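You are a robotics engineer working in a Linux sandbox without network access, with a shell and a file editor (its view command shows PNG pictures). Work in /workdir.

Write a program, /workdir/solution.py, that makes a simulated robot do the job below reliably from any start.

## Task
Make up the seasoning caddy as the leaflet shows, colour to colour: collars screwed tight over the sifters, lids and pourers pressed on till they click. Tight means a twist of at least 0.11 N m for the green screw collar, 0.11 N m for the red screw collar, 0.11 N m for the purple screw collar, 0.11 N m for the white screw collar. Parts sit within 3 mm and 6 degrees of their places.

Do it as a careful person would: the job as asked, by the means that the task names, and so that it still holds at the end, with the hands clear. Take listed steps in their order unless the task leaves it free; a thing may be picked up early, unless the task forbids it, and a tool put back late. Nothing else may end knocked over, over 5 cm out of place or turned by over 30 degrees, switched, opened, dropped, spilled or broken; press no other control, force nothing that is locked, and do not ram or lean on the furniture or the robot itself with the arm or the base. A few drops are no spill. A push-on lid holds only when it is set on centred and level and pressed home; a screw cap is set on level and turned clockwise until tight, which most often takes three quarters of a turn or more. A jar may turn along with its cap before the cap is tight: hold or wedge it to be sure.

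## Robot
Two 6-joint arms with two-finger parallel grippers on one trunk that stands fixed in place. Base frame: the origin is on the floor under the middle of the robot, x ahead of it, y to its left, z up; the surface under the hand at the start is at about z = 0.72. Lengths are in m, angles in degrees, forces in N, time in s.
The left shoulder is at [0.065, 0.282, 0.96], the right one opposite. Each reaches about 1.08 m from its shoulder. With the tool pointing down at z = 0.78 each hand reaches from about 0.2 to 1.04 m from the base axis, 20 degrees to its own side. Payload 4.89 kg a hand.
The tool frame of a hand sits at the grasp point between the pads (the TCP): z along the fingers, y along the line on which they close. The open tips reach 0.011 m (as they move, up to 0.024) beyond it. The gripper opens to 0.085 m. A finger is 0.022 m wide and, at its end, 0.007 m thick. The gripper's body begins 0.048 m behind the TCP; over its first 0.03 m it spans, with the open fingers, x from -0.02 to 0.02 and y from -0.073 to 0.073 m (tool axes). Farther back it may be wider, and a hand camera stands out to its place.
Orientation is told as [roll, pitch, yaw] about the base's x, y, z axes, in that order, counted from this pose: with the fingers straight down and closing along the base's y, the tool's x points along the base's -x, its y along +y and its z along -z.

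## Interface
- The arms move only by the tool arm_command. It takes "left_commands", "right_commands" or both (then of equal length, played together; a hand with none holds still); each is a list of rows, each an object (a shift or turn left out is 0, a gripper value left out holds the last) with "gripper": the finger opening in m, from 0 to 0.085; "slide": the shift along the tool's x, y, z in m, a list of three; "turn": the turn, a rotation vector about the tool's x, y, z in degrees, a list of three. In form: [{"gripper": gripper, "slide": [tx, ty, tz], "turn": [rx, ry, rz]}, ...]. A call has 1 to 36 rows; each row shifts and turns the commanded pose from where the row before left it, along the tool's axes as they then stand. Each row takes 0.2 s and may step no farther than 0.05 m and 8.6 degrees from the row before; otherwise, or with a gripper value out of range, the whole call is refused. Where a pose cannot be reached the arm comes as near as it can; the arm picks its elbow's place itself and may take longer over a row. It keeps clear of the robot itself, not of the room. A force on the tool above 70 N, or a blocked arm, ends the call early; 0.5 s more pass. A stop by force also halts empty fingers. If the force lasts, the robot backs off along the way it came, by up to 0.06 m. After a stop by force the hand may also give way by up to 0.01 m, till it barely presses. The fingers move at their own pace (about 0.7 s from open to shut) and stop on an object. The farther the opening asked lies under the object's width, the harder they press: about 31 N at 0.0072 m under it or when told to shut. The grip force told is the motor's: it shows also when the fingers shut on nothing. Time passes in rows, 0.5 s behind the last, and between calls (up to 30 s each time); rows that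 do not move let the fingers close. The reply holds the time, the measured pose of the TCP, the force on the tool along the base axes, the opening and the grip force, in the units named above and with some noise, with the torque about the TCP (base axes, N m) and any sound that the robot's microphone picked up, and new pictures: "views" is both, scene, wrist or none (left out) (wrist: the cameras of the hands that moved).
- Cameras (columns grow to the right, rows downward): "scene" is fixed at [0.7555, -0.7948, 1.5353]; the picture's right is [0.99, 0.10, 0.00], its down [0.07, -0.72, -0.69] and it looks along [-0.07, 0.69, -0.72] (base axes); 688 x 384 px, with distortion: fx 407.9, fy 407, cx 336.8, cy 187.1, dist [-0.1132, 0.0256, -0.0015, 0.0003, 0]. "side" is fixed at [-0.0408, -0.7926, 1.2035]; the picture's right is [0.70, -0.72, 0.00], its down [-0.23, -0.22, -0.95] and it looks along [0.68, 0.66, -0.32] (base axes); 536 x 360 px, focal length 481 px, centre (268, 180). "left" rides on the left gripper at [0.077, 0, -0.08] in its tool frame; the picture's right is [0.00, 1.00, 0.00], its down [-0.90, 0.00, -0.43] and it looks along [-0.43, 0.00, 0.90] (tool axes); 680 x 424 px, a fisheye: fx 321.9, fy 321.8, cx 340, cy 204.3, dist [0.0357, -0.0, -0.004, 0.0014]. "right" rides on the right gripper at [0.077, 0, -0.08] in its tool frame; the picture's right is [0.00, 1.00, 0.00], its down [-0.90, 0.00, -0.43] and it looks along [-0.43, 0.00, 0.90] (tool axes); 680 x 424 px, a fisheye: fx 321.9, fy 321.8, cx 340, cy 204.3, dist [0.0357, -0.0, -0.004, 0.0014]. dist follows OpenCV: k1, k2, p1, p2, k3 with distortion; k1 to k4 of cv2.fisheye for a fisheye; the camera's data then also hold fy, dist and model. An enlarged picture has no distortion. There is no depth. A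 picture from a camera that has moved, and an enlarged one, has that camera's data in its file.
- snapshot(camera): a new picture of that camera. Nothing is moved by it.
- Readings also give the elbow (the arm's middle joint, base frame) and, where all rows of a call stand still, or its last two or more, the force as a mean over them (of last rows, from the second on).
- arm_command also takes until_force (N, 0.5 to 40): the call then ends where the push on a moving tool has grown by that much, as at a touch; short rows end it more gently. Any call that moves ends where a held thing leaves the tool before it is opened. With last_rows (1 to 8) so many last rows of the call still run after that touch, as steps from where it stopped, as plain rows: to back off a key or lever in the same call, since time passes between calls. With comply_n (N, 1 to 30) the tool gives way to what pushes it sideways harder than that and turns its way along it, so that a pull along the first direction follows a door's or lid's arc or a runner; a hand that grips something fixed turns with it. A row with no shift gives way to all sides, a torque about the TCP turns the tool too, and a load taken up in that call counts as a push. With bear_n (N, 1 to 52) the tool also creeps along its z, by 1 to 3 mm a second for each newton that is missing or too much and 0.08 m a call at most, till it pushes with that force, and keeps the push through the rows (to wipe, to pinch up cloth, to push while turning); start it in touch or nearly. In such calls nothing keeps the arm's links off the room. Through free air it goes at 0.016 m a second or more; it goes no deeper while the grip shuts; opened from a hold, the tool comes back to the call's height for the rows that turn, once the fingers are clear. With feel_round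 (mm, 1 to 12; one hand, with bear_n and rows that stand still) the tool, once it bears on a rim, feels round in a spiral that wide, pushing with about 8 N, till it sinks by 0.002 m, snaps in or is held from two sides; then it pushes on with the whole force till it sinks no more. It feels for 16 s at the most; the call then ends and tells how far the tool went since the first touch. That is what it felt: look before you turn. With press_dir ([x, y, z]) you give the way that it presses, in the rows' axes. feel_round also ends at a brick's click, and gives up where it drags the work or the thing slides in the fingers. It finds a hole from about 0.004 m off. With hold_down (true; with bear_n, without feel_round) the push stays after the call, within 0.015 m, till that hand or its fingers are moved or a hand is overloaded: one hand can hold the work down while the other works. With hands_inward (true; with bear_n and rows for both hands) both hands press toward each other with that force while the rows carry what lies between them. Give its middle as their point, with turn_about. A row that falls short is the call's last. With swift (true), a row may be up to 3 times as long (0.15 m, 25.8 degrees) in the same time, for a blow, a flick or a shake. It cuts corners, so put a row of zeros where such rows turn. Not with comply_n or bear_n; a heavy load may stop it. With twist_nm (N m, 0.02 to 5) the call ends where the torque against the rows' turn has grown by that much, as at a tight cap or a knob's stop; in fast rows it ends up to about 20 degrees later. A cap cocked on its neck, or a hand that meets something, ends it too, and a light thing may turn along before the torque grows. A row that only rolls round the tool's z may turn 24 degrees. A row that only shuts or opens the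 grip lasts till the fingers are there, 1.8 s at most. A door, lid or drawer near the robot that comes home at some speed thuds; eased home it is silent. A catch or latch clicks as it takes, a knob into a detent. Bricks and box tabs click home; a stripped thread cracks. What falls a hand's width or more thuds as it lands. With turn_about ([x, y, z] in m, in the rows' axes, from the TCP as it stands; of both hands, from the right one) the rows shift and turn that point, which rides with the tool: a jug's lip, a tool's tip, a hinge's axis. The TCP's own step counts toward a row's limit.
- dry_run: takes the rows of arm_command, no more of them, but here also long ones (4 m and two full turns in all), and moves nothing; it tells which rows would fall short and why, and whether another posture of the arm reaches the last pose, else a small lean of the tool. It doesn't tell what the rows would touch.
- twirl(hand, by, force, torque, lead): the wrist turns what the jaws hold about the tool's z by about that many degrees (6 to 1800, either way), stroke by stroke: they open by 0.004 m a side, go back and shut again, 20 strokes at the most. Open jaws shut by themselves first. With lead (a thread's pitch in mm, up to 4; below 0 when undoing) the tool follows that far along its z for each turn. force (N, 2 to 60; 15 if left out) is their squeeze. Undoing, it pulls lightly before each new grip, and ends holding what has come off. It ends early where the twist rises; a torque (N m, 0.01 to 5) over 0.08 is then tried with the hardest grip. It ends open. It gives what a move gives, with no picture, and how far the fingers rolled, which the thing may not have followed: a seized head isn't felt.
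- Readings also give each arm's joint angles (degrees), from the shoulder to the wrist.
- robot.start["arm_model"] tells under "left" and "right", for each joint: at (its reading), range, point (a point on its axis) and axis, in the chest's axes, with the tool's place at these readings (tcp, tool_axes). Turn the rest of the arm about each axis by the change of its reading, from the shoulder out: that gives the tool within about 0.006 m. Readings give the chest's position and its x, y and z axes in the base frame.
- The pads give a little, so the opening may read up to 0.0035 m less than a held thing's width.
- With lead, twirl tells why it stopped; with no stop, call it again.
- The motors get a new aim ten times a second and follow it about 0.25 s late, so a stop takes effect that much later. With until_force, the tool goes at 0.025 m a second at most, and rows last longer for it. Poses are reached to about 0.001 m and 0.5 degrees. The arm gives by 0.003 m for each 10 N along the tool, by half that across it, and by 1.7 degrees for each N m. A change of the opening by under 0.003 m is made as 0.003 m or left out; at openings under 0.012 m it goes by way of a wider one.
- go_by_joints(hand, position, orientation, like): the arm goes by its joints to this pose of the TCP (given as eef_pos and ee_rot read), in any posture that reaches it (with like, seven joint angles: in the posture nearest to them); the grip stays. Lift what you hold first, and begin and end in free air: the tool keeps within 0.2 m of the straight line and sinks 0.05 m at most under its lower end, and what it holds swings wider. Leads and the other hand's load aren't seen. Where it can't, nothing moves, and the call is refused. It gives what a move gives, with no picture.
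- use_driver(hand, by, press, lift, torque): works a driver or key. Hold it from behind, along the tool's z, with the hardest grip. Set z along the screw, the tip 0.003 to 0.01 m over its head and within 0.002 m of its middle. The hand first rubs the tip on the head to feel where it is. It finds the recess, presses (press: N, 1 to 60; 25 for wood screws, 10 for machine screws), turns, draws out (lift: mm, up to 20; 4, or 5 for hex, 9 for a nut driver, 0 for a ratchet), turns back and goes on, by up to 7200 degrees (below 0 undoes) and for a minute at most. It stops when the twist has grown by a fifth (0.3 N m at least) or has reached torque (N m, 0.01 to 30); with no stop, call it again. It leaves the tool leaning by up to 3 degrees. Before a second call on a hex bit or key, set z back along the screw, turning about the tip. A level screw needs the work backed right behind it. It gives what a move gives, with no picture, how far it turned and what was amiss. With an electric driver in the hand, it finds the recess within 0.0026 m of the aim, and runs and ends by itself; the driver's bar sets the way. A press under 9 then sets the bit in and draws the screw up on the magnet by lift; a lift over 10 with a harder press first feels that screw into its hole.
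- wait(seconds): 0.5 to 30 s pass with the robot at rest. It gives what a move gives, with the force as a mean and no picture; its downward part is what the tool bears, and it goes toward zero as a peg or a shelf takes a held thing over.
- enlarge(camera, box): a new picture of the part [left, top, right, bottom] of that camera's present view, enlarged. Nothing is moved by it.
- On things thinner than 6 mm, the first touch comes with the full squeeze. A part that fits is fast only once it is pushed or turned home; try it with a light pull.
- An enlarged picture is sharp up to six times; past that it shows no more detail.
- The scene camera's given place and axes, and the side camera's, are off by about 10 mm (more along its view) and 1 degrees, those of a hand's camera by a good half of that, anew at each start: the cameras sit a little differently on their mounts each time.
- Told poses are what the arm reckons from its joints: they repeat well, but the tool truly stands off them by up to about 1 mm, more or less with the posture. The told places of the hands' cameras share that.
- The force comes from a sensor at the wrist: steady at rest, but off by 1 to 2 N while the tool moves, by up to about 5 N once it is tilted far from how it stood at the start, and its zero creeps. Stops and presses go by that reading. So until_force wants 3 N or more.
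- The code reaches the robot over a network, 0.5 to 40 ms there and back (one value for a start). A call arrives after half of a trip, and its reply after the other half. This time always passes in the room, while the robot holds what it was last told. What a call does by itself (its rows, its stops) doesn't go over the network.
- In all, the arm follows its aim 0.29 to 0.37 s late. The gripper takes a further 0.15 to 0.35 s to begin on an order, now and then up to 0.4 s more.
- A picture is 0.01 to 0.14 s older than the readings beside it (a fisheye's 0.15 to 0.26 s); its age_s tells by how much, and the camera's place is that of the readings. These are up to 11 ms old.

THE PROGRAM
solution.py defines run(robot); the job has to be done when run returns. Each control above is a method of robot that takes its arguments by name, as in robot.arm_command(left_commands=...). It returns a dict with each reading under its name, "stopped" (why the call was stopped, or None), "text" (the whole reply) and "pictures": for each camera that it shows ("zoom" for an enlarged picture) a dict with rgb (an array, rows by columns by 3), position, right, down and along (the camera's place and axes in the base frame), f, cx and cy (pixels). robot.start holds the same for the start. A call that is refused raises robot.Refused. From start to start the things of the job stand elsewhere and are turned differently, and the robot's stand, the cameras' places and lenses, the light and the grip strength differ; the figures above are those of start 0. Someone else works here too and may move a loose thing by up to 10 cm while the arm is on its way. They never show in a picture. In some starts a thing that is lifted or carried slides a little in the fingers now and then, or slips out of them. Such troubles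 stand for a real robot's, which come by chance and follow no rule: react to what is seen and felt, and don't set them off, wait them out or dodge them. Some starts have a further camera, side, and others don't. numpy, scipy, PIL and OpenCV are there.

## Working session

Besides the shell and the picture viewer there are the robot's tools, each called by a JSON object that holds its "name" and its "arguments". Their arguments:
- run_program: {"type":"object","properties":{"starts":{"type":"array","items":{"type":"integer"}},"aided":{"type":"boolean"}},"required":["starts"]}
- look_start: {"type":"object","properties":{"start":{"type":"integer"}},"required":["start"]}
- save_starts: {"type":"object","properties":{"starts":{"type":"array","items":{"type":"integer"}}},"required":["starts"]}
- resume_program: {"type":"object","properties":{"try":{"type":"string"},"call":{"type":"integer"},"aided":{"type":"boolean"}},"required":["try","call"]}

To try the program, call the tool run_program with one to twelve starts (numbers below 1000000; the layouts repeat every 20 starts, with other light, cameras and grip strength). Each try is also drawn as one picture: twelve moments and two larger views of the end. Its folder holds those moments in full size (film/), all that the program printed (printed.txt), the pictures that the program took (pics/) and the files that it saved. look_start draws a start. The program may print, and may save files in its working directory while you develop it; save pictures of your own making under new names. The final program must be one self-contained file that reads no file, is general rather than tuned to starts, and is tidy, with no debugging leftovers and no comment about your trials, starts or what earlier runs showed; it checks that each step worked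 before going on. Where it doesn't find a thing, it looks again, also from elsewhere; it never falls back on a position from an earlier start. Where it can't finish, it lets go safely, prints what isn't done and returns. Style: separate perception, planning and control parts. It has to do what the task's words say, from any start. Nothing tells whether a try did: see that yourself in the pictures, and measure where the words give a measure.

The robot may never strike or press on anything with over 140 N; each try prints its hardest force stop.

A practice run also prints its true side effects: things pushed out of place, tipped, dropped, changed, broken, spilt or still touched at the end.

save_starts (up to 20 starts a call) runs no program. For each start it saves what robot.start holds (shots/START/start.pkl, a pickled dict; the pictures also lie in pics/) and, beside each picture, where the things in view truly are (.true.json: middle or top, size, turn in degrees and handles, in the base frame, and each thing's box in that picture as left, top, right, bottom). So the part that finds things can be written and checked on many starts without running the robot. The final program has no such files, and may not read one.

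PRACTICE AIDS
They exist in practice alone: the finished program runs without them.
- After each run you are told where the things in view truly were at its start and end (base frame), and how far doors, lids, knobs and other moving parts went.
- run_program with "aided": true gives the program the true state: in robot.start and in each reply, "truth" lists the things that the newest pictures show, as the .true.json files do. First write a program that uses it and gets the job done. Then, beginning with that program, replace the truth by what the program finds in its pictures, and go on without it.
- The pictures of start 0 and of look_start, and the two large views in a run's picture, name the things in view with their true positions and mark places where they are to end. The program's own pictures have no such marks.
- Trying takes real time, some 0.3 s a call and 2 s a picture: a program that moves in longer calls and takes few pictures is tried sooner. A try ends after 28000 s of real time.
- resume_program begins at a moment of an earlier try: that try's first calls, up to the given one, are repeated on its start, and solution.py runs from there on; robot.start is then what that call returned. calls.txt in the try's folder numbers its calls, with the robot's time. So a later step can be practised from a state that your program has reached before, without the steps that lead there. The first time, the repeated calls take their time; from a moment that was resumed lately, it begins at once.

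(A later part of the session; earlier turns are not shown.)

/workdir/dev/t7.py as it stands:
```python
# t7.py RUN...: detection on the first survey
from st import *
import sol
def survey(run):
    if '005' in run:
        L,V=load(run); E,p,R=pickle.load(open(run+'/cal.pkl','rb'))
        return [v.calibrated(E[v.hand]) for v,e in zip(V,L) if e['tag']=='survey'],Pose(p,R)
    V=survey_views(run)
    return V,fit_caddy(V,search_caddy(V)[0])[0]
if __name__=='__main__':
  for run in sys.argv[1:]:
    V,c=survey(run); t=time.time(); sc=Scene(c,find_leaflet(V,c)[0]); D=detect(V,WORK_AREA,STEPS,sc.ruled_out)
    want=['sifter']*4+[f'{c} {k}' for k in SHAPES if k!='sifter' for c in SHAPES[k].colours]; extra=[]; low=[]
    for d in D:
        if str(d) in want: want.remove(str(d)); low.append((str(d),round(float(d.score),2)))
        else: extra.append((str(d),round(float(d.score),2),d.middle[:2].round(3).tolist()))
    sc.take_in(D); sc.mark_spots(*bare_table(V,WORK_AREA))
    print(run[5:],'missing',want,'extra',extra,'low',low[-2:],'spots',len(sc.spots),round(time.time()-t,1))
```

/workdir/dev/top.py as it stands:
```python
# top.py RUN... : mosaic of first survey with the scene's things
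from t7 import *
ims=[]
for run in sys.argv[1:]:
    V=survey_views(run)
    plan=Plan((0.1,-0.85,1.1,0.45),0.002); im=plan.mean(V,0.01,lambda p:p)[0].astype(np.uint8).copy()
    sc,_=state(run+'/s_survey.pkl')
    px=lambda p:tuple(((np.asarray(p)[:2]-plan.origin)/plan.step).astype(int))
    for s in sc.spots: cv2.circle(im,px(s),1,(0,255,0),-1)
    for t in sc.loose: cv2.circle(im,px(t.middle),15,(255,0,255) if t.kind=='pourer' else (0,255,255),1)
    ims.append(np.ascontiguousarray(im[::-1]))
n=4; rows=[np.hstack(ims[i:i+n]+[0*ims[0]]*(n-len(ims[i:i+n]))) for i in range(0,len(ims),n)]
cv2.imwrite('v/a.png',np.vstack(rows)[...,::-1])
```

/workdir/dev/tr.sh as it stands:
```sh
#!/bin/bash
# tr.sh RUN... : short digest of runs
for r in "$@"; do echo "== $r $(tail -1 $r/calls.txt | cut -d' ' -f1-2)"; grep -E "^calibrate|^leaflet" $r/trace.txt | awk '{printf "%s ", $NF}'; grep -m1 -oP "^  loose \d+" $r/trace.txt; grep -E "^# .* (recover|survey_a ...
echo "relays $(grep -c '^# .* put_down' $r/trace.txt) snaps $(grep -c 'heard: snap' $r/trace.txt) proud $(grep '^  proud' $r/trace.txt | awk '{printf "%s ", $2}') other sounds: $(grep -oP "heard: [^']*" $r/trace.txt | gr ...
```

{"name": "run_program", "arguments": {"starts": [20,21,22,23,24,25,26,27,28,29,30,31]}}

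```text
start 20: the program ran to its end; ended at 1388 s after 831 calls; force stops 0; side effects: none; picture: runs/023_start20/film.png
truly, at the start (base frame, m): oak caddy middle [0.615, -0.1, 0.739], turned -90.0 degrees; oregano jar middle [0.474, -0.22, 0.763], turned 74.0 degrees; steel sifter middle [0.673, 0.199, 0.725], turned -31.0 degrees; chilli jar middle [0.753, -0.336, 0.763], turned -19.0 degrees; steel sifter middle [0.442, -0.01, 0.725], turned -55.0 degrees; garlic jar middle [0.773, -0.208, 0.763], turned -98.0 degrees; steel sifter middle [0.853, 0.234, 0.725], turned 13.0 degrees; parmesan jar middle [0.769, -0.082, 0.763], turned -13.0 degrees; steel sifter middle [0.7, 0.275, 0.725], turned -127.0 degrees; oil cruet middle [0.651, -0.412, 0.783], turned 179.0 degrees; vinegar cruet middle [0.879, -0.443, 0.783], turned -153.0 degrees; green screw collar middle [0.686, 0.127, 0.731], turned 156.0 degrees; green shaker lid middle [0.481, 0.203, 0.725], turned -156.0 degrees; red screw collar middle [0.512, 0.094, 0.731], turned 78.0 degrees; red shaker lid middle [0.863, 0.153, 0.725], turned 10.0 degrees; purple screw collar middle [0.597, 0.083, 0.731], turned 55.0 degrees
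truly, at the end (base frame, m): oak caddy middle [0.615, -0.1, 0.739], turned -90.0 degrees; oregano jar middle [0.574, -0.017, 0.773], turned 90.0 degrees; steel sifter middle [0.656, -0.02, 0.813], turned -47.0 degrees; chilli jar middle [0.573, -0.182, 0.773], turned -2.0 degrees; steel sifter middle [0.656, -0.181, 0.813], turned -88.0 degrees; garlic jar middle [0.656, -0.02, 0.773], turned -90.0 degrees; steel sifter middle [0.574, -0.018, 0.813], turned 12.0 degrees; parmesan jar middle [0.656, -0.182, 0.773], turned -3.0 degrees; steel sifter middle [0.573, -0.182, 0.813], turned -143.0 degrees; oil cruet middle [0.651, -0.412, 0.783], turned 179.0 degrees; vinegar cruet middle [0.879, -0.443, 0.783], turned -153.0 degrees; green screw collar middle [0.574, -0.017, 0.817], turned 106.0 degrees; green shaker lid middle [0.435, 0.077, 0.725], turned -2.0 degrees; red screw collar middle [0.573, -0.182, 0.817], turned -4.0 degrees; red shaker lid middle [0.573, -0.182, 0.827], turned 174.0 degrees; purple screw collar middle [0.656, -0.02, 0.817], turned 84.0 degrees
Trying again: the right arm was stopped: stopped in row 7 (right hand): the held thing left the tool; the commanded pose is now the measured one.
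Giving up: no lid for the green place is to be seen.
Not done: lid (green), cruet (brown), cruet (yellow), pourer (brown), pourer (yellow).

start 21: the program ran to its end; ended at 1487 s after 886 calls; force stops 0; side effects: none; picture: runs/023_start21/film.png
truly, at the start (base frame, m): oak caddy middle [0.665, -0.1, 0.739], turned -90.0 degrees; oregano jar middle [0.509, -0.171, 0.763], turned -132.0 degrees; steel sifter middle [0.729, 0.094, 0.725], turned -150.0 degrees; chilli jar middle [0.631, -0.427, 0.763], turned 154.0 degrees; steel sifter middle [0.791, 0.103, 0.725], turned -91.0 degrees; garlic jar middle [0.742, -0.392, 0.763], turned 24.0 degrees; steel sifter middle [0.4, 0.161, 0.725], turned 86.0 degrees; parmesan jar middle [0.487, -0.046, 0.763], turned 34.0 degrees; steel sifter middle [0.803, 0.039, 0.725], turned 78.0 degrees; oil cruet middle [0.438, -0.296, 0.783], turned -63.0 degrees; vinegar cruet middle [0.818, -0.302, 0.783], turned -52.0 degrees; green screw collar middle [0.737, 0.22, 0.731], turned 100.0 degrees; green shaker lid middle [0.639, 0.197, 0.725], turned -162.0 degrees; red screw collar middle [0.544, 0.112, 0.731], turned -89.0 degrees; red shaker lid middle [0.474, 0.042, 0.725], turned -47.0 degrees; purple screw collar middle [0.826, -0.157, 0.731], turned 92.0 degrees
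truly, at the end (base frame, m): oak caddy middle [0.665, -0.1, 0.739], turned -90.0 degrees; oregano jar middle [0.624, -0.017, 0.773], turned 180.0 degrees; steel sifter middle [0.706, -0.018, 0.813], turned -165.0 degrees; chilli jar middle [0.623, -0.181, 0.773], turned 180.0 degrees; steel sifter middle [0.705, -0.182, 0.813], turned -136.0 degrees; garlic jar middle [0.706, -0.018, 0.773], turned -3.0 degrees; steel sifter middle [0.624, -0.018, 0.813], turned 57.0 degrees; parmesan jar middle [0.706, -0.182, 0.773], turned -2.0 degrees; steel sifter middle [0.623, -0.181, 0.813], turned 46.0 degrees; oil cruet middle [0.623, -0.1, 0.793], turned -90.0 degrees; vinegar cruet middle [0.707, -0.101, 0.793], turned 0.0 degrees; green screw collar middle [0.624, -0.017, 0.817], turned 3.0 degrees; green shaker lid middle [0.624, -0.017, 0.827], turned -177.0 degrees; red screw collar middle [0.623, -0.181, 0.817], turned -172.0 degrees; red shaker lid middle [0.623, -0.181, 0.827], turned -62.0 degrees; purple screw collar middle [0.706, -0.018, 0.817], turned 74.0 degrees
The caddy is made up.

start 22: the program ran to its end; ended at 1255 s after 778 calls; force stops 0; side effects: none; picture: runs/023_start22/film.png
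truly, at the start (base frame, m): oak caddy middle [0.615, -0.2, 0.739], turned -90.0 degrees; oregano jar middle [0.452, -0.121, 0.763], turned 14.0 degrees; steel sifter middle [0.76, -0.218, 0.725], turned 86.0 degrees; chilli jar middle [0.443, -0.213, 0.763], turned -85.0 degrees; steel sifter middle [0.761, -0.088, 0.725], turned 91.0 degrees; garlic jar middle [0.627, -0.436, 0.763], turned 13.0 degrees; steel sifter middle [0.362, 0.083, 0.725], turned -121.0 degrees; parmesan jar middle [0.456, -0.457, 0.763], turned -126.0 degrees; steel sifter middle [0.621, -0.023, 0.725], turned 99.0 degrees; oil cruet middle [0.722, -0.517, 0.783], turned 164.0 degrees; vinegar cruet middle [0.75, -0.399, 0.783], turned -72.0 degrees; green screw collar middle [0.85, 0.087, 0.731], turned -2.0 degrees; green shaker lid middle [0.763, 0.066, 0.725], turned 138.0 degrees; red screw collar middle [0.449, 0.034, 0.731], turned -100.0 degrees; red shaker lid middle [0.687, 0.14, 0.725], turned 125.0 degrees; purple screw collar middle [0.715, -0.019, 0.731], turned 56.0 degrees
truly, at the end (base frame, m): oak caddy middle [0.615, -0.2, 0.739], turned -90.0 degrees; oregano jar middle [0.574, -0.118, 0.773], turned 0.0 degrees; steel sifter middle [0.573, -0.282, 0.813], turned 145.0 degrees; chilli jar middle [0.573, -0.282, 0.773], turned -180.0 degrees; steel sifter middle [0.655, -0.118, 0.813], turned 76.0 degrees; garlic jar middle [0.656, -0.117, 0.773], turned -1.0 degrees; steel sifter middle [0.655, -0.282, 0.813], turned -168.0 degrees; parmesan jar middle [0.655, -0.282, 0.773], turned -92.0 degrees; steel sifter middle [0.573, -0.118, 0.813], turned -158.0 degrees; oil cruet middle [0.573, -0.199, 0.793], turned 180.0 degrees; vinegar cruet middle [0.656, -0.201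, 0.793], turned -1.0 degrees; green screw collar middle [0.574, -0.118, 0.817], turned -94.0 degrees; green shaker lid middle [0.574, -0.118, 0.827], turned 138.0 degrees; red screw collar middle [0.573, -0.282, 0.817], turned 164.0 degrees; red shaker lid middle [0.573, -0.282, 0.827], turned 94.0 degrees; purple screw collar middle [0.656, -0.117, 0.817], turned -10.0 degrees
The caddy is made up.

start 23: the program ran to its end; ended at 661 s after 450 calls; force stops 0; side effects: none; picture: runs/023_start23/film.png
truly, at the start (base frame, m): oak caddy middle [0.615, -0.1, 0.739], turned -90.0 degrees; oregano jar middle [0.391, -0.238, 0.763], turned -134.0 degrees; steel sifter middle [0.454, -0.115, 0.725], turned -76.0 degrees; chilli jar middle [0.658, -0.285, 0.763], turned 29.0 degrees; steel sifter middle [0.333, 0.099, 0.725], turned 69.0 degrees; garlic jar middle [0.519, -0.28, 0.763], turned -143.0 degrees; steel sifter middle [0.722, 0.18, 0.725], turned 97.0 degrees; parmesan jar middle [0.551, -0.43, 0.763], turned 78.0 degrees; steel sifter middle [0.81, 0.179, 0.725], turned 96.0 degrees; oil cruet middle [0.688, -0.431, 0.783], turned 134.0 degrees; vinegar cruet middle [0.738, -0.32, 0.783], turned -71.0 degrees; green screw collar middle [0.402, 0.211, 0.731], turned 35.0 degrees; green shaker lid middle [0.584, 0.16, 0.725], turned -155.0 degrees; red screw collar middle [0.502, 0.261, 0.731], turned 90.0 degrees; red shaker lid middle [0.744, 0.102, 0.725], turned 29.0 degrees; purple screw collar middle [0.775, 0.026, 0.731], turned 162.0 degrees
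truly, at the end (base frame, m): oak caddy middle [0.615, -0.1, 0.739], turned -90.0 degrees; oregano jar middle [0.573, -0.019, 0.773], turned -180.0 degrees; steel sifter middle [0.444, -0.059, 0.725], turned 89.0 degrees; chilli jar middle [0.573, -0.182, 0.773], turned -90.0 degrees; steel sifter middle [0.655, -0.019, 0.813], turned 40.0 degrees; garlic jar middle [0.655, -0.019, 0.773], turned 180.0 degrees; steel sifter middle [0.573, -0.182, 0.813], turned 83.0 degrees; parmesan jar middle [0.656, -0.182, 0.773], turned 90.0 degrees; steel sifter middle [0.655, -0.182, 0.813], turned 21.0 degrees; oil cruet middle [0.688, -0.431, 0.783], turned 134.0 degrees; vinegar cruet middle [0.738, -0.32, 0.783], turned -71.0 degrees; green screw collar middle [0.402, 0.211, 0.731], turned 35.0 degrees; green shaker lid middle [0.584, 0.16, 0.725], turned -155.0 degrees; red screw collar middle [0.502, 0.261, 0.731], turned 90.0 degrees; red shaker lid middle [0.744, 0.102, 0.725], turned 29.0 degrees; purple screw collar middle [0.775, 0.026, 0.731], turned 162.0 degrees
Trying again: the right arm was stopped: stopped in row 6 (right hand): the held thing left the tool; the commanded pose is now the measured one.
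Giving up: no sifter for the green place is to be seen.
Not done: sifter (green), collar (white), collar (purple), collar (red), collar (green), lid (white), lid (purple), lid (red), lid (green), cruet (brown), cruet (yellow), pourer (brown), pourer (yellow).

start 24: the program ran to its end; ended at 1600 s after 992 calls; force stops 0; side effects: none; picture: runs/023_start24/film.png
truly, at the start (base frame, m): oak caddy middle [0.516, -0.091, 0.739], turned -88.0 degrees; oregano jar middle [0.367, -0.385, 0.763], turned 124.0 degrees; steel sifter middle [0.244, 0.109, 0.725], turned 8.0 degrees; chilli jar middle [0.749, -0.368, 0.763], turned 72.0 degrees; steel sifter middle [0.566, 0.1, 0.725], turned 82.0 degrees; garlic jar middle [0.301, -0.279, 0.763], turned 86.0 degrees; steel sifter middle [0.352, 0.046, 0.725], turned 124.0 degrees; parmesan jar middle [0.504, -0.362, 0.763], turned -58.0 degrees; steel sifter middle [0.447, 0.1, 0.725], turned -10.0 degrees; oil cruet middle [0.601, -0.391, 0.783], turned -107.0 degrees; vinegar cruet middle [0.321, -0.158, 0.783], turned -138.0 degrees; green screw collar middle [0.349, 0.165, 0.731], turned -159.0 degrees; green shaker lid middle [0.636, 0.158, 0.725], turned 0.0 degrees; red screw collar middle [0.444, 0.195, 0.731], turned 82.0 degrees; red shaker lid middle [0.604, 0.234, 0.725], turned -44.0 degrees; purple screw collar middle [0.835, 0.186, 0.731], turned 48.0 degrees
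truly, at the end (base frame, m): oak caddy middle [0.516, -0.091, 0.739], turned -88.0 degrees; oregano jar middle [0.472, -0.01, 0.773], turned 90.0 degrees; steel sifter middle [0.473, -0.01, 0.813], turned -22.0 degrees; chilli jar middle [0.476, -0.174, 0.773], turned -88.0 degrees; steel sifter middle [0.56, -0.172, 0.813], turned 66.0 degrees; garlic jar middle [0.554, -0.008, 0.773], turned -179.0 degrees; steel sifter middle [0.476, -0.174, 0.813], turned 89.0 degrees; parmesan jar middle [0.559, -0.172, 0.773], turned -89.0 degrees; steel sifter middle [0.554, -0.008, 0.813], turned -24.0 degrees; oil cruet middle [0.475, -0.093, 0.793], turned -88.0 degrees; vinegar cruet middle [0.558, -0.09, 0.793], turned -88.0 degrees; green screw collar middle [0.472, -0.01, 0.817], turned 126.0 degrees; green shaker lid middle [0.472, -0.01, 0.827], turned 2.0 degrees; red screw collar middle [0.476, -0.174, 0.817], turned 54.0 degrees; red shaker lid middle [0.476, -0.174, 0.828], turned -57.0 degrees; purple screw collar middle [0.554, -0.008, 0.817], turned -73.0 degrees
Trying again: the left arm was stopped: stopped in row 5 (left hand): the held thing left the tool; the commanded pose is now the measured one.
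Trying again: the right arm was stopped: stopped in row 26 (right hand): the held thing left the tool; the commanded pose is now the measured one.
Trying again: no room to put the brown pourer down.
The caddy is made up.

start 25: the program ran to its end; ended at 1529 s after 901 calls; force stops 0; side effects: none; picture: runs/023_start25/film.png
truly, at the start (base frame, m): oak caddy middle [0.679, -0.126, 0.739], turned -85.0 degrees; oregano jar middle [0.483, -0.177, 0.763], turned 13.0 degrees; steel sifter middle [0.746, 0.103, 0.725], turned 55.0 degrees; chilli jar middle [0.513, -0.331, 0.763], turned -80.0 degrees; steel sifter middle [0.612, 0.254, 0.725], turned -139.0 degrees; garlic jar middle [0.825, -0.166, 0.763], turned -102.0 degrees; steel sifter middle [0.929, 0.208, 0.725], turned -110.0 degrees; parmesan jar middle [0.527, -0.09, 0.763], turned 60.0 degrees; steel sifter middle [0.86, 0.216, 0.725], turned 108.0 degrees; oil cruet middle [0.632, -0.347, 0.783], turned 51.0 degrees; vinegar cruet middle [0.81, -0.35, 0.783], turned -156.0 degrees; green screw collar middle [0.779, 0.236, 0.731], turned -51.0 degrees; green shaker lid middle [0.676, 0.293, 0.725], turned 90.0 degrees; red screw collar middle [0.515, 0.134, 0.731], turned -69.0 degrees; red shaker lid middle [0.678, 0.082, 0.725], turned -76.0 degrees; purple screw collar middle [0.822, 0.029, 0.731], turned 2.0 degrees
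truly, at the end (base frame, m): oak caddy middle [0.679, -0.126, 0.739], turned -85.0 degrees; oregano jar middle [0.632, -0.048, 0.773], turned 5.0 degrees; steel sifter middle [0.727, -0.204, 0.813], turned 43.0 degrees; chilli jar middle [0.645, -0.211, 0.773], turned -85.0 degrees; steel sifter middle [0.713, -0.04, 0.813], turned -150.0 degrees; garlic jar middle [0.713, -0.04, 0.773], turned -86.0 degrees; steel sifter middle [0.631, -0.047, 0.813], turned -89.0 degrees; parmesan jar middle [0.727, -0.204, 0.773], turned 3.0 degrees; steel sifter middle [0.645, -0.211, 0.813], turned 68.0 degrees; oil cruet middle [0.638, -0.129, 0.793], turned 5.0 degrees; vinegar cruet middle [0.721, -0.123, 0.793], turned -85.0 degrees; green screw collar middle [0.632, -0.048, 0.817], turned -143.0 degrees; green shaker lid middle [0.632, -0.048, 0.827], turned 65.0 degrees; red screw collar middle [0.645, -0.211, 0.817], turned -159.0 degrees; red shaker lid middle [0.645, -0.211, 0.827], turned -102.0 degrees; purple screw collar middle [0.713, -0.04, 0.817], turned -49.0 degrees
The caddy is made up.

start 26: the program ran to its end; ended at 640 s after 442 calls; force stops 0; side effects: none; picture: runs/023_start26/film.png
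truly, at the start (base frame, m): oak caddy middle [0.612, -0.044, 0.739], turned -89.0 degrees; oregano jar middle [0.43, -0.236, 0.763], turned -88.0 degrees; steel sifter middle [0.682, 0.212, 0.725], turned -87.0 degrees; chilli jar middle [0.756, -0.172, 0.763], turned 98.0 degrees; steel sifter middle [0.934, 0.295, 0.725], turned -36.0 degrees; garlic jar middle [0.635, -0.269, 0.763], turned -25.0 degrees; steel sifter middle [0.616, 0.219, 0.725], turned 100.0 degrees; parmesan jar middle [0.441, -0.106, 0.763], turned -5.0 degrees; steel sifter middle [0.712, 0.273, 0.725], turned -70.0 degrees; oil cruet middle [0.506, -0.364, 0.783], turned -57.0 degrees; vinegar cruet middle [0.763, -0.365, 0.783], turned 173.0 degrees; green screw collar middle [0.383, 0.16, 0.731], turned 72.0 degrees; green shaker lid middle [0.494, 0.167, 0.725], turned 84.0 degrees; red screw collar middle [0.615, 0.138, 0.731], turned 103.0 degrees; red shaker lid middle [0.53, 0.264, 0.725], turned 145.0 degrees; purple screw collar middle [0.758, -0.051, 0.731], turned 33.0 degrees
truly, at the end (base frame, m): oak caddy middle [0.612, -0.044, 0.739], turned -89.0 degrees; oregano jar middle [0.569, 0.037, 0.773], turned -89.0 degrees; steel sifter middle [0.651, 0.039, 0.813], turned -101.0 degrees; chilli jar middle [0.571, -0.127, 0.773], turned 91.0 degrees; steel sifter middle [0.934, 0.295, 0.725], turned -36.0 degrees; garlic jar middle [0.651, 0.039, 0.773], turned -89.0 degrees; steel sifter middle [0.653, -0.125, 0.813], turned 87.0 degrees; parmesan jar middle [0.653, -0.125, 0.773], turned 1.0 degrees; steel sifter middle [0.571, -0.126, 0.813], turned -115.0 degrees; oil cruet middle [0.506, -0.364, 0.783], turned -57.0 degrees; vinegar cruet middle [0.763, -0.365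, 0.783], turned 173.0 degrees; green screw collar middle [0.383, 0.16, 0.731], turned 72.0 degrees; green shaker lid middle [0.494, 0.167, 0.725], turned 84.0 degrees; red screw collar middle [0.615, 0.138, 0.731], turned 103.0 degrees; red shaker lid middle [0.53, 0.264, 0.725], turned 145.0 degrees; purple screw collar middle [0.758, -0.051, 0.731], turned 33.0 degrees
Trying again: the purple jar is not where it was.
Giving up: no sifter for the green place is to be seen.
Not done: sifter (green), collar (white), collar (purple), collar (red), collar (green), lid (white), lid (purple), lid (red), lid (green), cruet (brown), cruet (yellow), pourer (brown), pourer (yellow).

start 27: the program ran to its end; ended at 414 s after 295 calls; force stops 0; side effects: caddy sifter is still touched; picture: runs/023_start27/film.png
truly, at the start (base frame, m): oak caddy middle [0.442, -0.205, 0.739], turned -21.0 degrees; oregano jar middle [0.657, -0.33, 0.763], turned 86.0 degrees; steel sifter middle [0.794, 0.093, 0.725], turned -178.0 degrees; chilli jar middle [0.454, -0.54, 0.763], turned 13.0 degrees; steel sifter middle [0.849, 0.117, 0.725], turned -178.0 degrees; garlic jar middle [0.395, -0.418, 0.763], turned 146.0 degrees; steel sifter middle [0.564, 0.047, 0.725], turned 52.0 degrees; parmesan jar middle [0.523, -0.45, 0.763], turned -102.0 degrees; steel sifter middle [0.656, 0.083, 0.725], turned -99.0 degrees; oil cruet middle [0.754, -0.505, 0.783], turned -22.0 degrees; vinegar cruet middle [0.711, -0.41, 0.783], turned -102.0 degrees; green screw collar middle [0.681, -0.085, 0.731], turned 161.0 degrees; green shaker lid middle [0.462, -0.009, 0.725], turned -18.0 degrees; red screw collar middle [0.506, 0.118, 0.731], turned -79.0 degrees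; red shaker lid middle [0.397, 0.067, 0.725], turned 15.0 degrees; purple screw collar middle [0.378, -0.031, 0.731], turned 96.0 degrees
truly, at the end (base frame, m): oak caddy middle [0.442, -0.205, 0.739], turned -21.0 degrees; oregano jar middle [0.35, -0.213, 0.773], turned 159.0 degrees; steel sifter middle [0.789, 0.09, 0.955], turned -179.0 degrees; chilli jar middle [0.504, -0.274, 0.773], turned 68.0 degrees; steel sifter middle [0.863, 0.129, 0.725], turned 179.0 degrees; garlic jar middle [0.381, -0.137, 0.773], turned -112.0 degrees; steel sifter middle [0.533, -0.197, 0.813], turned 31.0 degrees; parmesan jar middle [0.533, -0.198, 0.773], turned -22.0 degrees; steel sifter middle [0.381, -0.137, 0.813], turned -106.0 degrees; oil cruet middle [0.754, -0.505, 0.783], turned -22.0 degrees; vinegar cruet middle [0.711, -0.41, 0.783], turned -102.0 degrees; green screw collar middle [0.681, -0.085, 0.731], turned 161.0 degrees; green shaker lid middle [0.462, -0.009, 0.725], turned -18.0 degrees; red screw collar middle [0.506, 0.118, 0.731], turned -79.0 degrees; red shaker lid middle [0.397, 0.067, 0.725], turned 15.0 degrees; purple screw collar middle [0.378, -0.031, 0.731], turned 96.0 degrees
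Trying again: the left arm was stopped: stopped in row 5 (left hand): the held thing left the tool; the commanded pose is now the measured one.
Trying again: no clear way for the right arm.
Trying again: no clear way for the right arm.
Trying again: no clear way for the right arm.
Trying again: no room to set the sifter in its place.
Trying again: the right arm fell short by 21 mm.
Trying again: the right arm fell short by 8 mm.
Trying again: no room to set the sifter in its place.
Giving up: no room to set the sifter in its place.
The right arm could not withdraw: no room to put the sifter down.
Not done: sifter (red), sifter (green), collar (white), collar (purple), collar (red), collar (green), lid (white), lid (purple), lid (red), lid (green), cruet (brown), cruet (yellow), pourer (brown), pourer (yellow).

start 28: the program ran to its end; ended at 1483 s after 900 calls; force stops 0; side effects: none; picture: runs/023_start28/film.png
truly, at the start (base frame, m): oak caddy middle [0.565, -0.05, 0.739], turned -90.0 degrees; oregano jar middle [0.397, -0.042, 0.763], turned -158.0 degrees; steel sifter middle [0.277, 0.071, 0.725], turned 159.0 degrees; chilli jar middle [0.718, -0.329, 0.763], turned -144.0 degrees; steel sifter middle [0.795, 0.232, 0.725], turned -105.0 degrees; garlic jar middle [0.384, -0.136, 0.763], turned -31.0 degrees; steel sifter middle [0.692, 0.283, 0.725], turned -148.0 degrees; parmesan jar middle [0.483, -0.301, 0.763], turned -98.0 degrees; steel sifter middle [0.576, 0.211, 0.725], turned 5.0 degrees; oil cruet middle [0.656, -0.247, 0.783], turned 34.0 degrees; vinegar cruet middle [0.561, -0.329, 0.783], turned 41.0 degrees; green screw collar middle [0.343, 0.296, 0.731], turned 54.0 degrees; green shaker lid middle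 [0.717, 0.067, 0.725], turned -53.0 degrees; red screw collar middle [0.594, 0.283, 0.731], turned -164.0 degrees; red shaker lid middle [0.404, 0.066, 0.725], turned 26.0 degrees; purple screw collar middle [0.727, 0.136, 0.731], turned 90.0 degrees
truly, at the end (base frame, m): oak caddy middle [0.565, -0.05, 0.739], turned -91.0 degrees; oregano jar middle [0.525, 0.033, 0.773], turned 177.0 degrees; steel sifter middle [0.604, -0.132, 0.813], turned 131.0 degrees; chilli jar middle [0.523, -0.131, 0.773], turned 180.0 degrees; steel sifter middle [0.525, 0.033, 0.813], turned -169.0 degrees; garlic jar middle [0.607, 0.031, 0.773], turned -93.0 degrees; steel sifter middle [0.523, -0.131, 0.813], turned 135.0 degrees; parmesan jar middle [0.604, -0.132, 0.773], turned -180.0 degrees; steel sifter middle [0.606, 0.031, 0.813], turned 3.0 degrees; oil cruet middle [0.524, -0.049, 0.793], turned -1.0 degrees; vinegar cruet middle [0.605, -0.051, 0.793], turned 89.0 degrees; green screw collar middle [0.525, 0.033, 0.817], turned -44.0 degrees; green shaker lid middle [0.525, 0.033, 0.827], turned -54.0 degrees; red screw collar middle [0.523, -0.131, 0.817], turned 165.0 degrees; red shaker lid middle [0.523, -0.131, 0.828], turned -4.0 degrees; purple screw collar middle [0.607, 0.031, 0.817], turned 111.0 degrees
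Trying again: the white jar is not where it was.
The caddy is made up.

start 29: the program ran to its end; ended at 1492 s after 913 calls; force stops 0; side effects: none; picture: runs/023_start29/film.png
truly, at the start (base frame, m): oak caddy middle [0.526, -0.056, 0.739], turned -87.0 degrees; oregano jar middle [0.316, -0.047, 0.763], turned -4.0 degrees; steel sifter middle [0.558, 0.219, 0.725], turned -120.0 degrees; chilli jar middle [0.334, -0.37, 0.763], turned 70.0 degrees; steel sifter middle [0.778, 0.281, 0.725], turned -120.0 degrees; garlic jar middle [0.482, -0.322, 0.763], turned 173.0 degrees; steel sifter middle [0.481, 0.306, 0.725], turned -77.0 degrees; parmesan jar middle [0.538, -0.248, 0.763], turned -2.0 degrees; steel sifter middle [0.693, 0.247, 0.725], turned -170.0 degrees; oil cruet middle [0.556, -0.367, 0.783], turned 99.0 degrees; vinegar cruet middle [0.618, -0.264, 0.783], turned -123.0 degrees; green screw collar middle [0.437, 0.222, 0.731], turned 113.0 degrees; green shaker lid middle [0.33, 0.179, 0.725], turned 102.0 degrees; red screw collar middle [0.521, 0.141, 0.731], turned -135.0 degrees; red shaker lid middle [0.639, 0.152, 0.725], turned 158.0 degrees; purple screw collar middle [0.676, -0.007, 0.731], turned -156.0 degrees
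truly, at the end (base frame, m): oak caddy middle [0.526, -0.056, 0.739], turned -88.0 degrees; oregano jar middle [0.482, 0.025, 0.773], turned -89.0 degrees; steel sifter middle [0.57, -0.136, 0.813], turned -133.0 degrees; chilli jar middle [0.488, -0.139, 0.773], turned 92.0 degrees; steel sifter middle [0.482, 0.025, 0.813], turned -164.0 degrees; garlic jar middle [0.564, 0.028, 0.773], turned -178.0 degrees; steel sifter middle [0.563, 0.027, 0.813], turned -91.0 degrees; parmesan jar middle [0.57, -0.135, 0.773], turned 3.0 degrees; steel sifter middle [0.488, -0.139, 0.813], turned 133.0 degrees; oil cruet middle [0.484, -0.058, 0.793], turned 92.0 degrees; vinegar cruet middle [0.568, -0.055, 0.793], turned -87.0 degrees; green screw collar middle [0.482, 0.025, 0.817], turned 95.0 degrees; green shaker lid middle [0.482, 0.025, 0.828], turned 90.0 degrees; red screw collar middle [0.488, -0.139, 0.817], turned -155.0 degrees; red shaker lid middle [0.488, -0.139, 0.828], turned 145.0 degrees; purple screw collar middle [0.564, 0.028, 0.817], turned 160.0 degrees
The caddy is made up.

start 30: the program ran to its end; ended at 698 s after 488 calls; force stops 0; side effects: none; picture: runs/023_start30/film.png
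truly, at the start (base frame, m): oak caddy middle [0.515, -0.1, 0.739], turned -90.0 degrees; oregano jar middle [0.448, -0.38, 0.763], turned -43.0 degrees; steel sifter middle [0.596, 0.234, 0.725], turned 94.0 degrees; chilli jar middle [0.48, -0.294, 0.763], turned -11.0 degrees; steel sifter middle [0.246, 0.164, 0.725], turned 158.0 degrees; garlic jar middle [0.652, -0.333, 0.763], turned 110.0 degrees; steel sifter middle [0.335, 0.152, 0.725], turned -65.0 degrees; parmesan jar middle [0.266, -0.221, 0.763], turned 1.0 degrees; steel sifter middle [0.666, 0.198, 0.725], turned 179.0 degrees; oil cruet middle [0.636, -0.416, 0.783], turned 167.0 degrees; vinegar cruet middle [0.668, -0.047, 0.783], turned -127.0 degrees; green screw collar middle [0.681, 0.121, 0.731], turned 85.0 degrees; green shaker lid middle [0.575, 0.126, 0.725], turned 117.0 degrees; red screw collar middle [0.469, 0.253, 0.731], turned 0.0 degrees; red shaker lid middle [0.37, -0.048, 0.725], turned -48.0 degrees; purple screw collar middle [0.752, 0.218, 0.731], turned 16.0 degrees
truly, at the end (base frame, m): oak caddy middle [0.493, -0.066, 0.739], turned -90.0 degrees; oregano jar middle [0.452, 0.016, 0.773], turned -90.0 degrees; steel sifter middle [0.535, -0.148, 0.813], turned 80.0 degrees; chilli jar middle [0.452, -0.147, 0.773], turned -90.0 degrees; steel sifter middle [0.446, -0.06, 0.735], turned 119.0 degrees; garlic jar middle [0.534, 0.016, 0.773], turned 0.0 degrees; steel sifter middle [0.534, 0.017, 0.813], turned -79.0 degrees; parmesan jar middle [0.535, -0.148, 0.773], turned 1.0 degrees; steel sifter middle [0.452, -0.147, 0.813], turned 163.0 degrees; oil cruet middle [0.636, -0.416, 0.783], turned 167.0 degrees; vinegar cruet middle [0.668, -0.047, 0.783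], turned -127.0 degrees; green screw collar middle [0.681, 0.121, 0.731], turned 85.0 degrees; green shaker lid middle [0.575, 0.126, 0.725], turned 117.0 degrees; red screw collar middle [0.469, 0.253, 0.731], turned 0.0 degrees; red shaker lid middle [0.37, -0.048, 0.725], turned -48.0 degrees; purple screw collar middle [0.752, 0.218, 0.731], turned 16.0 degrees
Trying again: the right arm was stopped: stopped in row 18 (right hand): the held thing left the tool; the commanded pose is now the measured one.
Giving up: no sifter for the green place is to be seen.
Not done: sifter (green), collar (white), collar (purple), collar (red), collar (green), lid (white), lid (purple), lid (red), lid (green), cruet (brown), cruet (yellow), pourer (brown), pourer (yellow).

start 31: the program ran to its end; ended at 476 s after 323 calls; force stops 0; side effects: none; picture: runs/023_start31/film.png
truly, at the start (base frame, m): oak caddy middle [0.518, -0.105, 0.739], turned -92.0 degrees; oregano jar middle [0.53, -0.29, 0.763], turned -87.0 degrees; steel sifter middle [0.287, 0.051, 0.725], turned -108.0 degrees; chilli jar middle [0.491, -0.384, 0.763], turned -55.0 degrees; steel sifter middle [0.354, -0.057, 0.725], turned -140.0 degrees; garlic jar middle [0.288, -0.277, 0.763], turned 130.0 degrees; steel sifter middle [0.344, 0.255, 0.725], turned -81.0 degrees; parmesan jar middle [0.376, -0.365, 0.763], turned 152.0 degrees; steel sifter middle [0.744, 0.172, 0.725], turned -54.0 degrees; oil cruet middle [0.598, -0.393, 0.783], turned 143.0 degrees; vinegar cruet middle [0.662, -0.264, 0.783], turned -49.0 degrees; green screw collar middle [0.631, 0.196, 0.731], turned 65.0 degrees; green shaker lid middle [0.529, 0.147, 0.725], turned -113.0 degrees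; red screw collar middle [0.425, 0.221, 0.731], turned -51.0 degrees; red shaker lid middle [0.666, -0.126, 0.725], turned -119.0 degrees; purple screw collar middle [0.532, 0.247, 0.731], turned -80.0 degrees
truly, at the end (base frame, m): oak caddy middle [0.518, -0.105, 0.739], turned -92.0 degrees; oregano jar middle [0.53, -0.29, 0.763], turned -87.0 degrees; steel sifter middle [0.287, 0.051, 0.725], turned -108.0 degrees; chilli jar middle [0.474, -0.185, 0.773], turned -92.0 degrees; steel sifter middle [0.354, -0.057, 0.725], turned -140.0 degrees; garlic jar middle [0.562, -0.025, 0.773], turned 88.0 degrees; steel sifter middle [0.344, 0.255, 0.725], turned -81.0 degrees; parmesan jar middle [0.556, -0.189, 0.773], turned 178.0 degrees; steel sifter middle [0.744, 0.172, 0.725], turned -54.0 degrees; oil cruet middle [0.598, -0.393, 0.783], turned 143.0 degrees; vinegar cruet middle [0.662, -0.264, 0.783], turned -49.0 degrees; green screw collar middle [0.631, 0.196, 0.731], turned 65.0 degrees; green shaker lid middle [0.529, 0.147, 0.725], turned -113.0 degrees; red screw collar middle [0.425, 0.221, 0.731], turned -51.0 degrees; red shaker lid middle [0.666, -0.126, 0.725], turned -119.0 degrees; purple screw collar middle [0.532, 0.247, 0.731], turned -80.0 degrees
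Trying again: the left arm fell short by 12 mm.
Giving up: no jar for the green place is to be seen.
Not done: jar (green), sifter (white), sifter (purple), sifter (red), sifter (green), collar (white), collar (purple), collar (red), collar (green), lid (white), lid (purple), lid (red), lid (green), cruet (brown), cruet (yellow), pourer (brown), pourer (yellow).
```

```bash
cd /workdir; dev/tr.sh runs/023_* | cut -c1-150 | grep -v "recover"; for s in 20 23 24 27 30; do echo == $s; grep -B7 -A1 "left the tool" runs/023_start$s/trace.txt | grep -v "^# .*recover"| cut -c1-200; done
```

```text
== runs/023_start20 831 1387.7
0.95 0.95 0.7 0.95   loose 20
# 1208.1 survey_again (0.03, 0.08)
# 1278.0 survey_again (-0.04, -0.07)
relays 4 snaps 3 proud -0.6 -0.4 -0.7 -0.5 -0.7  other sounds:       1 heard: thud;
== runs/023_start21 886 1487.2
0.97 0.95 0.71 0.97   loose 20
relays 7 snaps 6 proud -0.3 -0.4 0.1 -0.3 -0.4 -0.2 -0.4  other sounds: 
== runs/023_start22 778 1255.2
0.97 0.95 0.79 0.96   loose 20
relays 3 snaps 6 proud -0.6 -0.3 -0.6 -0.5 -0.5  other sounds: 
== runs/023_start23 450 661.0
0.97 0.97 0.85 0.97   loose 20
# 472.4 survey_again (0.03, 0.08)
# 544.2 survey_again (-0.04, -0.07)
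relays 1 snaps 0 proud  other sounds: 
== runs/023_start24 992 1600.1
0.97 0.96 0.58 0.97   loose 20
relays 12 snaps 6 proud -0.7 -0.6 -0.0 -0.5  other sounds:       1 heard: thud;
== runs/023_start25 901 1529.5
0.96 0.97 0.72 0.96   loose 20
relays 7 snaps 6 proud -1.0 -0.8 -0.9 -1.0 -0.8 -0.9 -0.5  other sounds: 
== runs/023_start26 442 640.2
0.96 0.94 0.63 0.96   loose 19
# 450.6 survey_again (0.03, 0.08)
# 526.0 survey_again (-0.04, -0.07)
relays 1 snaps 0 proud  other sounds: 
== runs/023_start27 295 413.9
0.98 0.97 0.63 0.89   loose 20
relays 2 snaps 0 proud  other sounds: 
== runs/023_start28 900 1482.8
0.98 0.96 0.64 0.98   loose 20
# 170.1 survey_again (0.03, 0.08)
relays 5 snaps 6 proud 0.5 -0.3 0.2 -0.2 -0.2  other sounds: 
== runs/023_start29 913 1492.0
0.97 0.94 0.65 0.97   loose 20
relays 8 snaps 6 proud 0.1 -0.3 -0.1 0.1 -0.2  other sounds: 
== runs/023_start30 488 698.2
0.96 0.98 0.59 0.57 0.96 0.94   loose 20
# 142.4 find_caddy
# 523.7 survey_again (0.03, 0.08)
# 591.7 survey_again (-0.04, -0.07)
relays 1 snaps 0 proud  other sounds: 
== runs/023_start31 323 475.6
0.94 0.95 0.69 0.93   loose 18
# 298.8 survey_again (0.03, 0.08)
# 365.7 survey_again (-0.04, -0.07)
relays 1 snaps 0 proud  other sounds: 
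== 20
    1174.1 arm_command {'until_force': 15} [574.8, -181.0, 843.8] F [-0.5, -0.3, 1.4] T [0.05, -0.05, 0.0] w 0.0428 ['heard: snap', 'stopped in row 13 (right hand): UF']
 pic 165 top red lid [573.7, -181.2, 822.0] d [-0.1, -0.0] 0.0 q 0.88
# 1176.9 fill lid green
# 1176.9 take right green lid ([480.4, 202.9, 745.1], 60, 'lean', 0)
 pic 166 table green lid [481.4, 202.7, 720.0] d [1.0, -0.2] 0.0 q 0.88
 pic 167 table green lid [480.8, 203.6, 720.0] d [-0.6, 0.9] 0.0 q 0.93
 pic 168 hand green lid [-0.3, 0.0, 25.2] d [-0.2, 0.0, 0.0] [0.0, 0.0, 0.0] q 0.94 w 0.0428
    1195.7 arm_command {} [536.9, 71.6, 921.4] F [-0.4, -0.3, 0.2] T [0.03, -0.05, -0.01] w 0.0319 ['heard: thud', 'stopped in row 7 (right hand): the held thing left the tool']
# 1197.3 look_round [537.0, 72.0, 901.7]
== 23
 pic 55 top green jar [573.1, -18.4, 730.0] d [-0.0, 0.2] 0.0 q 0.94
STATE s_jar 294.0
# 294.0 fill sifter white
# 294.0 take right sifter ([452.7, -114.5, 749.4], 45, 'lean', 0)
 pic 56 table sifter [453.5, -114.1, 720.0] d [0.8, 0.4] 0.0 q 0.97
 pic 57 table sifter [454.0, -114.1, 720.0] d [0.5, 0.0] 0.0 q 0.92
 pic 58 hand sifter [-0.4, 0.0, 29.2] d [-0.3, 0.0, 0.0] [0.0, 0.0, 0.0] q 0.88 w 0.0372
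    310.8 arm_command {} [453.9, -114.1, 888.9] F [0.3, 0.4, -0.2] T [-0.07, 0.04, -0.01] w 0.0292 ['stopped in row 6 (right hand): the held thing left the tool']
# 312.6 look_round [454.1, -113.8, 865.2]
== 24
 pic 108 top white jar [559.3, -171.7, 730.0] d [0.6, -0.4] -0.9 q 0.94
# 651.3 fill collar purple
# 658.2 take left purple collar ([831.2, 187.4, 746.3], -30, 'lean', -15)
 pic 109 table purple collar [836.5, 185.9, 720.0] d [1.8, 0.5] 0.0 q 0.81
 pic 110 table purple collar [837.4, 185.3, 720.0] d [0.9, -0.5] 0.0 q 0.7
 pic 111 hand purple collar [4.1, 0.6, 25.7] d [0.6, 0.6, -1.0] [-0.0, 0.3, 0.0] q 0.83 w 0.0455
# 674.9 put_down left 
    676.5 arm_command {} [833.4, 187.0, 864.3] F [0.1, 0.0, 0.6] T [0.0, 0.13, -0.03] w 0.0373 ['stopped in row 5 (left hand): the held thing left the tool']
# 678.1 look_round [836.3, 186.1, 849.4]
--
STATE s_cruet 1335.8
# 1335.8 fill pourer brown
# 1335.8 take right brown pourer ([599.9, -310.5, 751.9], -41, 'lean', 0)
 pic 198 table brown pourer [609.4, -318.2, 734.0] d [0.5, 0.2] -0.7 q 0.82
 pic 199 table brown pourer [609.7, -318.5, 734.0] d [0.3, -0.3] -0.0 q 0.79
 pic 200 hand brown pourer [-12.0, 0.1, 18.2] d [-0.1, 0.1, 0.0] [0.0, -0.0, 0.0] q 0.8 w 0.0284
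# 1350.5 put_down right 
    1358.6 arm_command {} [280.2, -34.2, 898.1] F [-0.8, -0.5, 0.4] T [0.07, -0.11, 0.01] w 0.0188 ['heard: thud', 'stopped in row 26 (right hand): the held thing left the tool']
# 1360.3 look_round [281.1, -32.7, 879.9]
== 27
 pic 70 top sifter [381.8, -136.8, 808.0] d [0.2, -0.4] 0.0 q 0.99
# 339.3 fill sifter red
# 344.9 take left sifter ([848.8, 117.0, 749.4], -15, 'lean', 0)
 pic 71 table sifter [850.6, 117.5, 720.0] d [1.8, 0.6] 0.0 q 0.99
 pic 72 table sifter [851.3, 117.3, 720.0] d [0.7, -0.3] 0.0 q 0.99
 pic 73 hand sifter [-0.0, 0.6, 29.5] d [0.3, 0.6, 0.0] [0.0, 0.0, 0.0] q 0.99 w 0.0372
# 362.9 put_down left 
    364.7 arm_command {} [851.2, 117.1, 861.2] F [-0.7, 0.1, 0.0] T [-0.02, -0.11, 0.0] w 0.0291 ['stopped in row 5 (left hand): the held thing left the tool']
# 366.4 look_round [851.2, 117.5, 837.2]
== 30
 pic 71 top green jar [452.6, 16.7, 730.0] d [-0.3, -0.1] 0.0 q 0.97
STATE s_jar 396.5
# 396.5 fill sifter white
# 396.5 take right sifter ([245.9, 163.7, 749.4], 75, 'lean', 0)
 pic 72 table sifter [246.8, 164.6, 720.0] d [0.9, 1.0] 0.0 q 0.98
 pic 73 table sifter [247.0, 164.4, 720.0] d [0.2, -0.2] 0.0 q 0.94
 pic 74 hand sifter [-0.2, -0.1, 29.5] d [-0.1, -0.1, 0.0] [0.0, 0.0, 0.0] q 0.94 w 0.0372
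    418.2 arm_command {} [522.8, -134.8, 933.7] F [-0.3, 0.0, 0.2] T [-0.03, -0.02, 0.01] w 0.0291 ['stopped in row 18 (right hand): the held thing left the tool']
# 419.6 look_round [522.8, -134.8, 909.7]
```

```bash
cd /workdir && sed -n '/left the tool/,$p' runs/023_start27/trace.txt | grep -v "^  loose" | cut -c1-210 | head -30; echo == 31; grep -m1 "^  loose" runs/023_start31/trace.txt | grep -oP "[a-z]+ (jar|cruet)[^']*" | tr '\n' ';'; echo; grep -B6 -A6 "fell short" runs/023_start31/trace.txt | grep -v "^  loose" | cut -c1-200; echo == 28; sed -n '/fill jar white/,/fill jar purple/p' runs/023_start28/trace.txt | grep -v "^  loose"| cut -c1-150 | head -9;  PYTHONPATH=$PYTHONPATH:dev python3 dev/top.py runs/023_start{26,27,28,31}
```

```text
    364.7 arm_command {} [851.2, 117.1, 861.2] F [-0.7, 0.1, 0.0] T [-0.02, -0.11, 0.0] w 0.0291 ['stopped in row 5 (left hand): the held thing left the tool']
# 364.7 recover the left arm was stopped: stopped in row 5 (left hand): the held thing left the tool; the commanded pose is now the measured one
# 366.4 look_round [851.2, 117.5, 837.2]
# 385.0 take right sifter ([793.0, 92.9, 749.4], 30, 'lean', 0)
 pic 77 table sifter [792.9, 94.3, 720.0] d [-0.1, 1.4] 0.0 q 0.97
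 pic 78 table sifter [793.1, 94.8, 720.0] d [0.2, 0.5] 0.0 q 0.92
 pic 79 hand sifter [-0.2, -0.1, 29.8] d [-0.3, -0.1, 0.0] [0.0, 0.0, 0.0] q 0.99 w 0.0372
# 402.1 recover no clear way for the right arm
# 404.2 recover no clear way for the right arm
# 406.2 recover no clear way for the right arm
# 408.2 recover no room to set the sifter in its place
    409.9 arm_command {} [791.3, 93.2, 952.9] F [0.0, 0.1, 0.0] T [-0.02, -0.02, 0.0] w 0.0372 ['right hand out of reach, approached as far as the arm can: row 1 (row 1: joint 3 at its end (1 is at the shoulder
    410.7 arm_command {} [790.8, 93.0, 959.2] F [-0.5, 0.0, -0.2] T [0.0, -0.09, -0.01] w 0.0372 ['right hand out of reach, approached as far as the arm can: row 1 (row 1: joint 3 at its end (1 is at the should
# 410.7 recover the right arm fell short by 21 mm
    411.8 arm_command {} [789.1, 92.0, 969.2] F [-0.2, 0.0, 0.0] T [-0.01, -0.05, -0.02] w 0.0372 ['right hand out of reach, approached as far as the arm can: row 2 (row 2: joint 3 at its end (1 is at the shoul
    412.6 arm_command {} [788.7, 91.4, 972.8] F [-0.3, 0.0, -0.3] T [-0.01, -0.06, -0.01] w 0.0372 ['right hand out of reach, approached as far as the arm can: row 1 (row 1: joint 3 at its end (1 is at the shou
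# 412.6 recover the right arm fell short by 8 mm
# 413.9 withdraw
# 413.9 put_down right 
== 31
purple jar 0.288 -0.276 1.37;red jar 0.491 -0.384 1.19;white jar 0.375 -0.365 1.11;yellow cruet 0.597 -0.393 1.09;brown cruet 0.662 -0.264 0.94;
 pic 34 top white jar [556.2, -188.2, 730.0] d [-0.0, 0.2] 0.0 q 0.86
# 175.4 fill jar purple
# 181.5 take left purple jar ([288.0, -276.3, 781.5], -140, 'lean', 0)
 pic 35 table purple jar [288.2, -277.6, 720.0] d [0.1, -1.3] 0.2 q 0.94
    193.2 arm_command {} [288.4, -276.7, 852.4] F [-0.3, -0.2, -0.1] T [0.03, -0.05, 0.0] w 0.0564 ['left hand out of reach, approached as far as the arm can: row 1 (row 1: the arm would meet the othe
    194.0 arm_command {} [288.6, -276.7, 852.6] F [-0.4, -0.2, 0.1] T [0.03, -0.06, -0.01] w 0.0564 ['left hand out of reach, approached as far as the arm can: row 1 (row 1: the arm would meet the oth
# 194.0 recover the left arm fell short by 12 mm
# 204.6 take right purple jar ([291.2, -275.0, 783.1], 40, 'lean', 15)
 pic 36 table purple jar [288.5, -276.2, 720.0] d [0.4, 1.4] 0.1 q 0.85
 pic 37 table purple jar [288.3, -276.4, 720.0] d [-0.2, -0.2] -0.0 q 0.85
 pic 38 hand purple jar [-12.3, 0.1, 62.8] d [0.1, 0.1, 0.0] [0.0, 0.0, 0.3] q 0.83 w 0.048
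# 219.4 put_down right 
 pic 39 hand purple jar [-12.3, 0.2, 62.8] d [-0.0, 0.0, 0.0] [-0.0, -0.0, -0.2] q 0.91 w 0.048
== 28
# 146.1 fill jar white
# 146.1 take right white jar ([482.8, -300.6, 781.5], -7, 'lean', 0)
 pic 28 table white jar [482.7, -300.4, 720.0] d [-0.1, 0.2] 1.5 q 0.09
# 155.4 recover the white jar is not where it was
# 157.5 look_round [482.8, -300.6, 763.0]
# 170.1 survey_again (0.03, 0.08)
# 241.5 take right white jar ([388.8, -284.0, 781.5], 61, 'lean', 0)
 pic 46 table white jar [388.5, -284.3, 720.0] d [-0.3, -0.3] 0.1 q 0.91
 pic 47 table white jar [388.8, -284.1, 720.0] d [0.3, 0.2] -0.2 q 0.86
```

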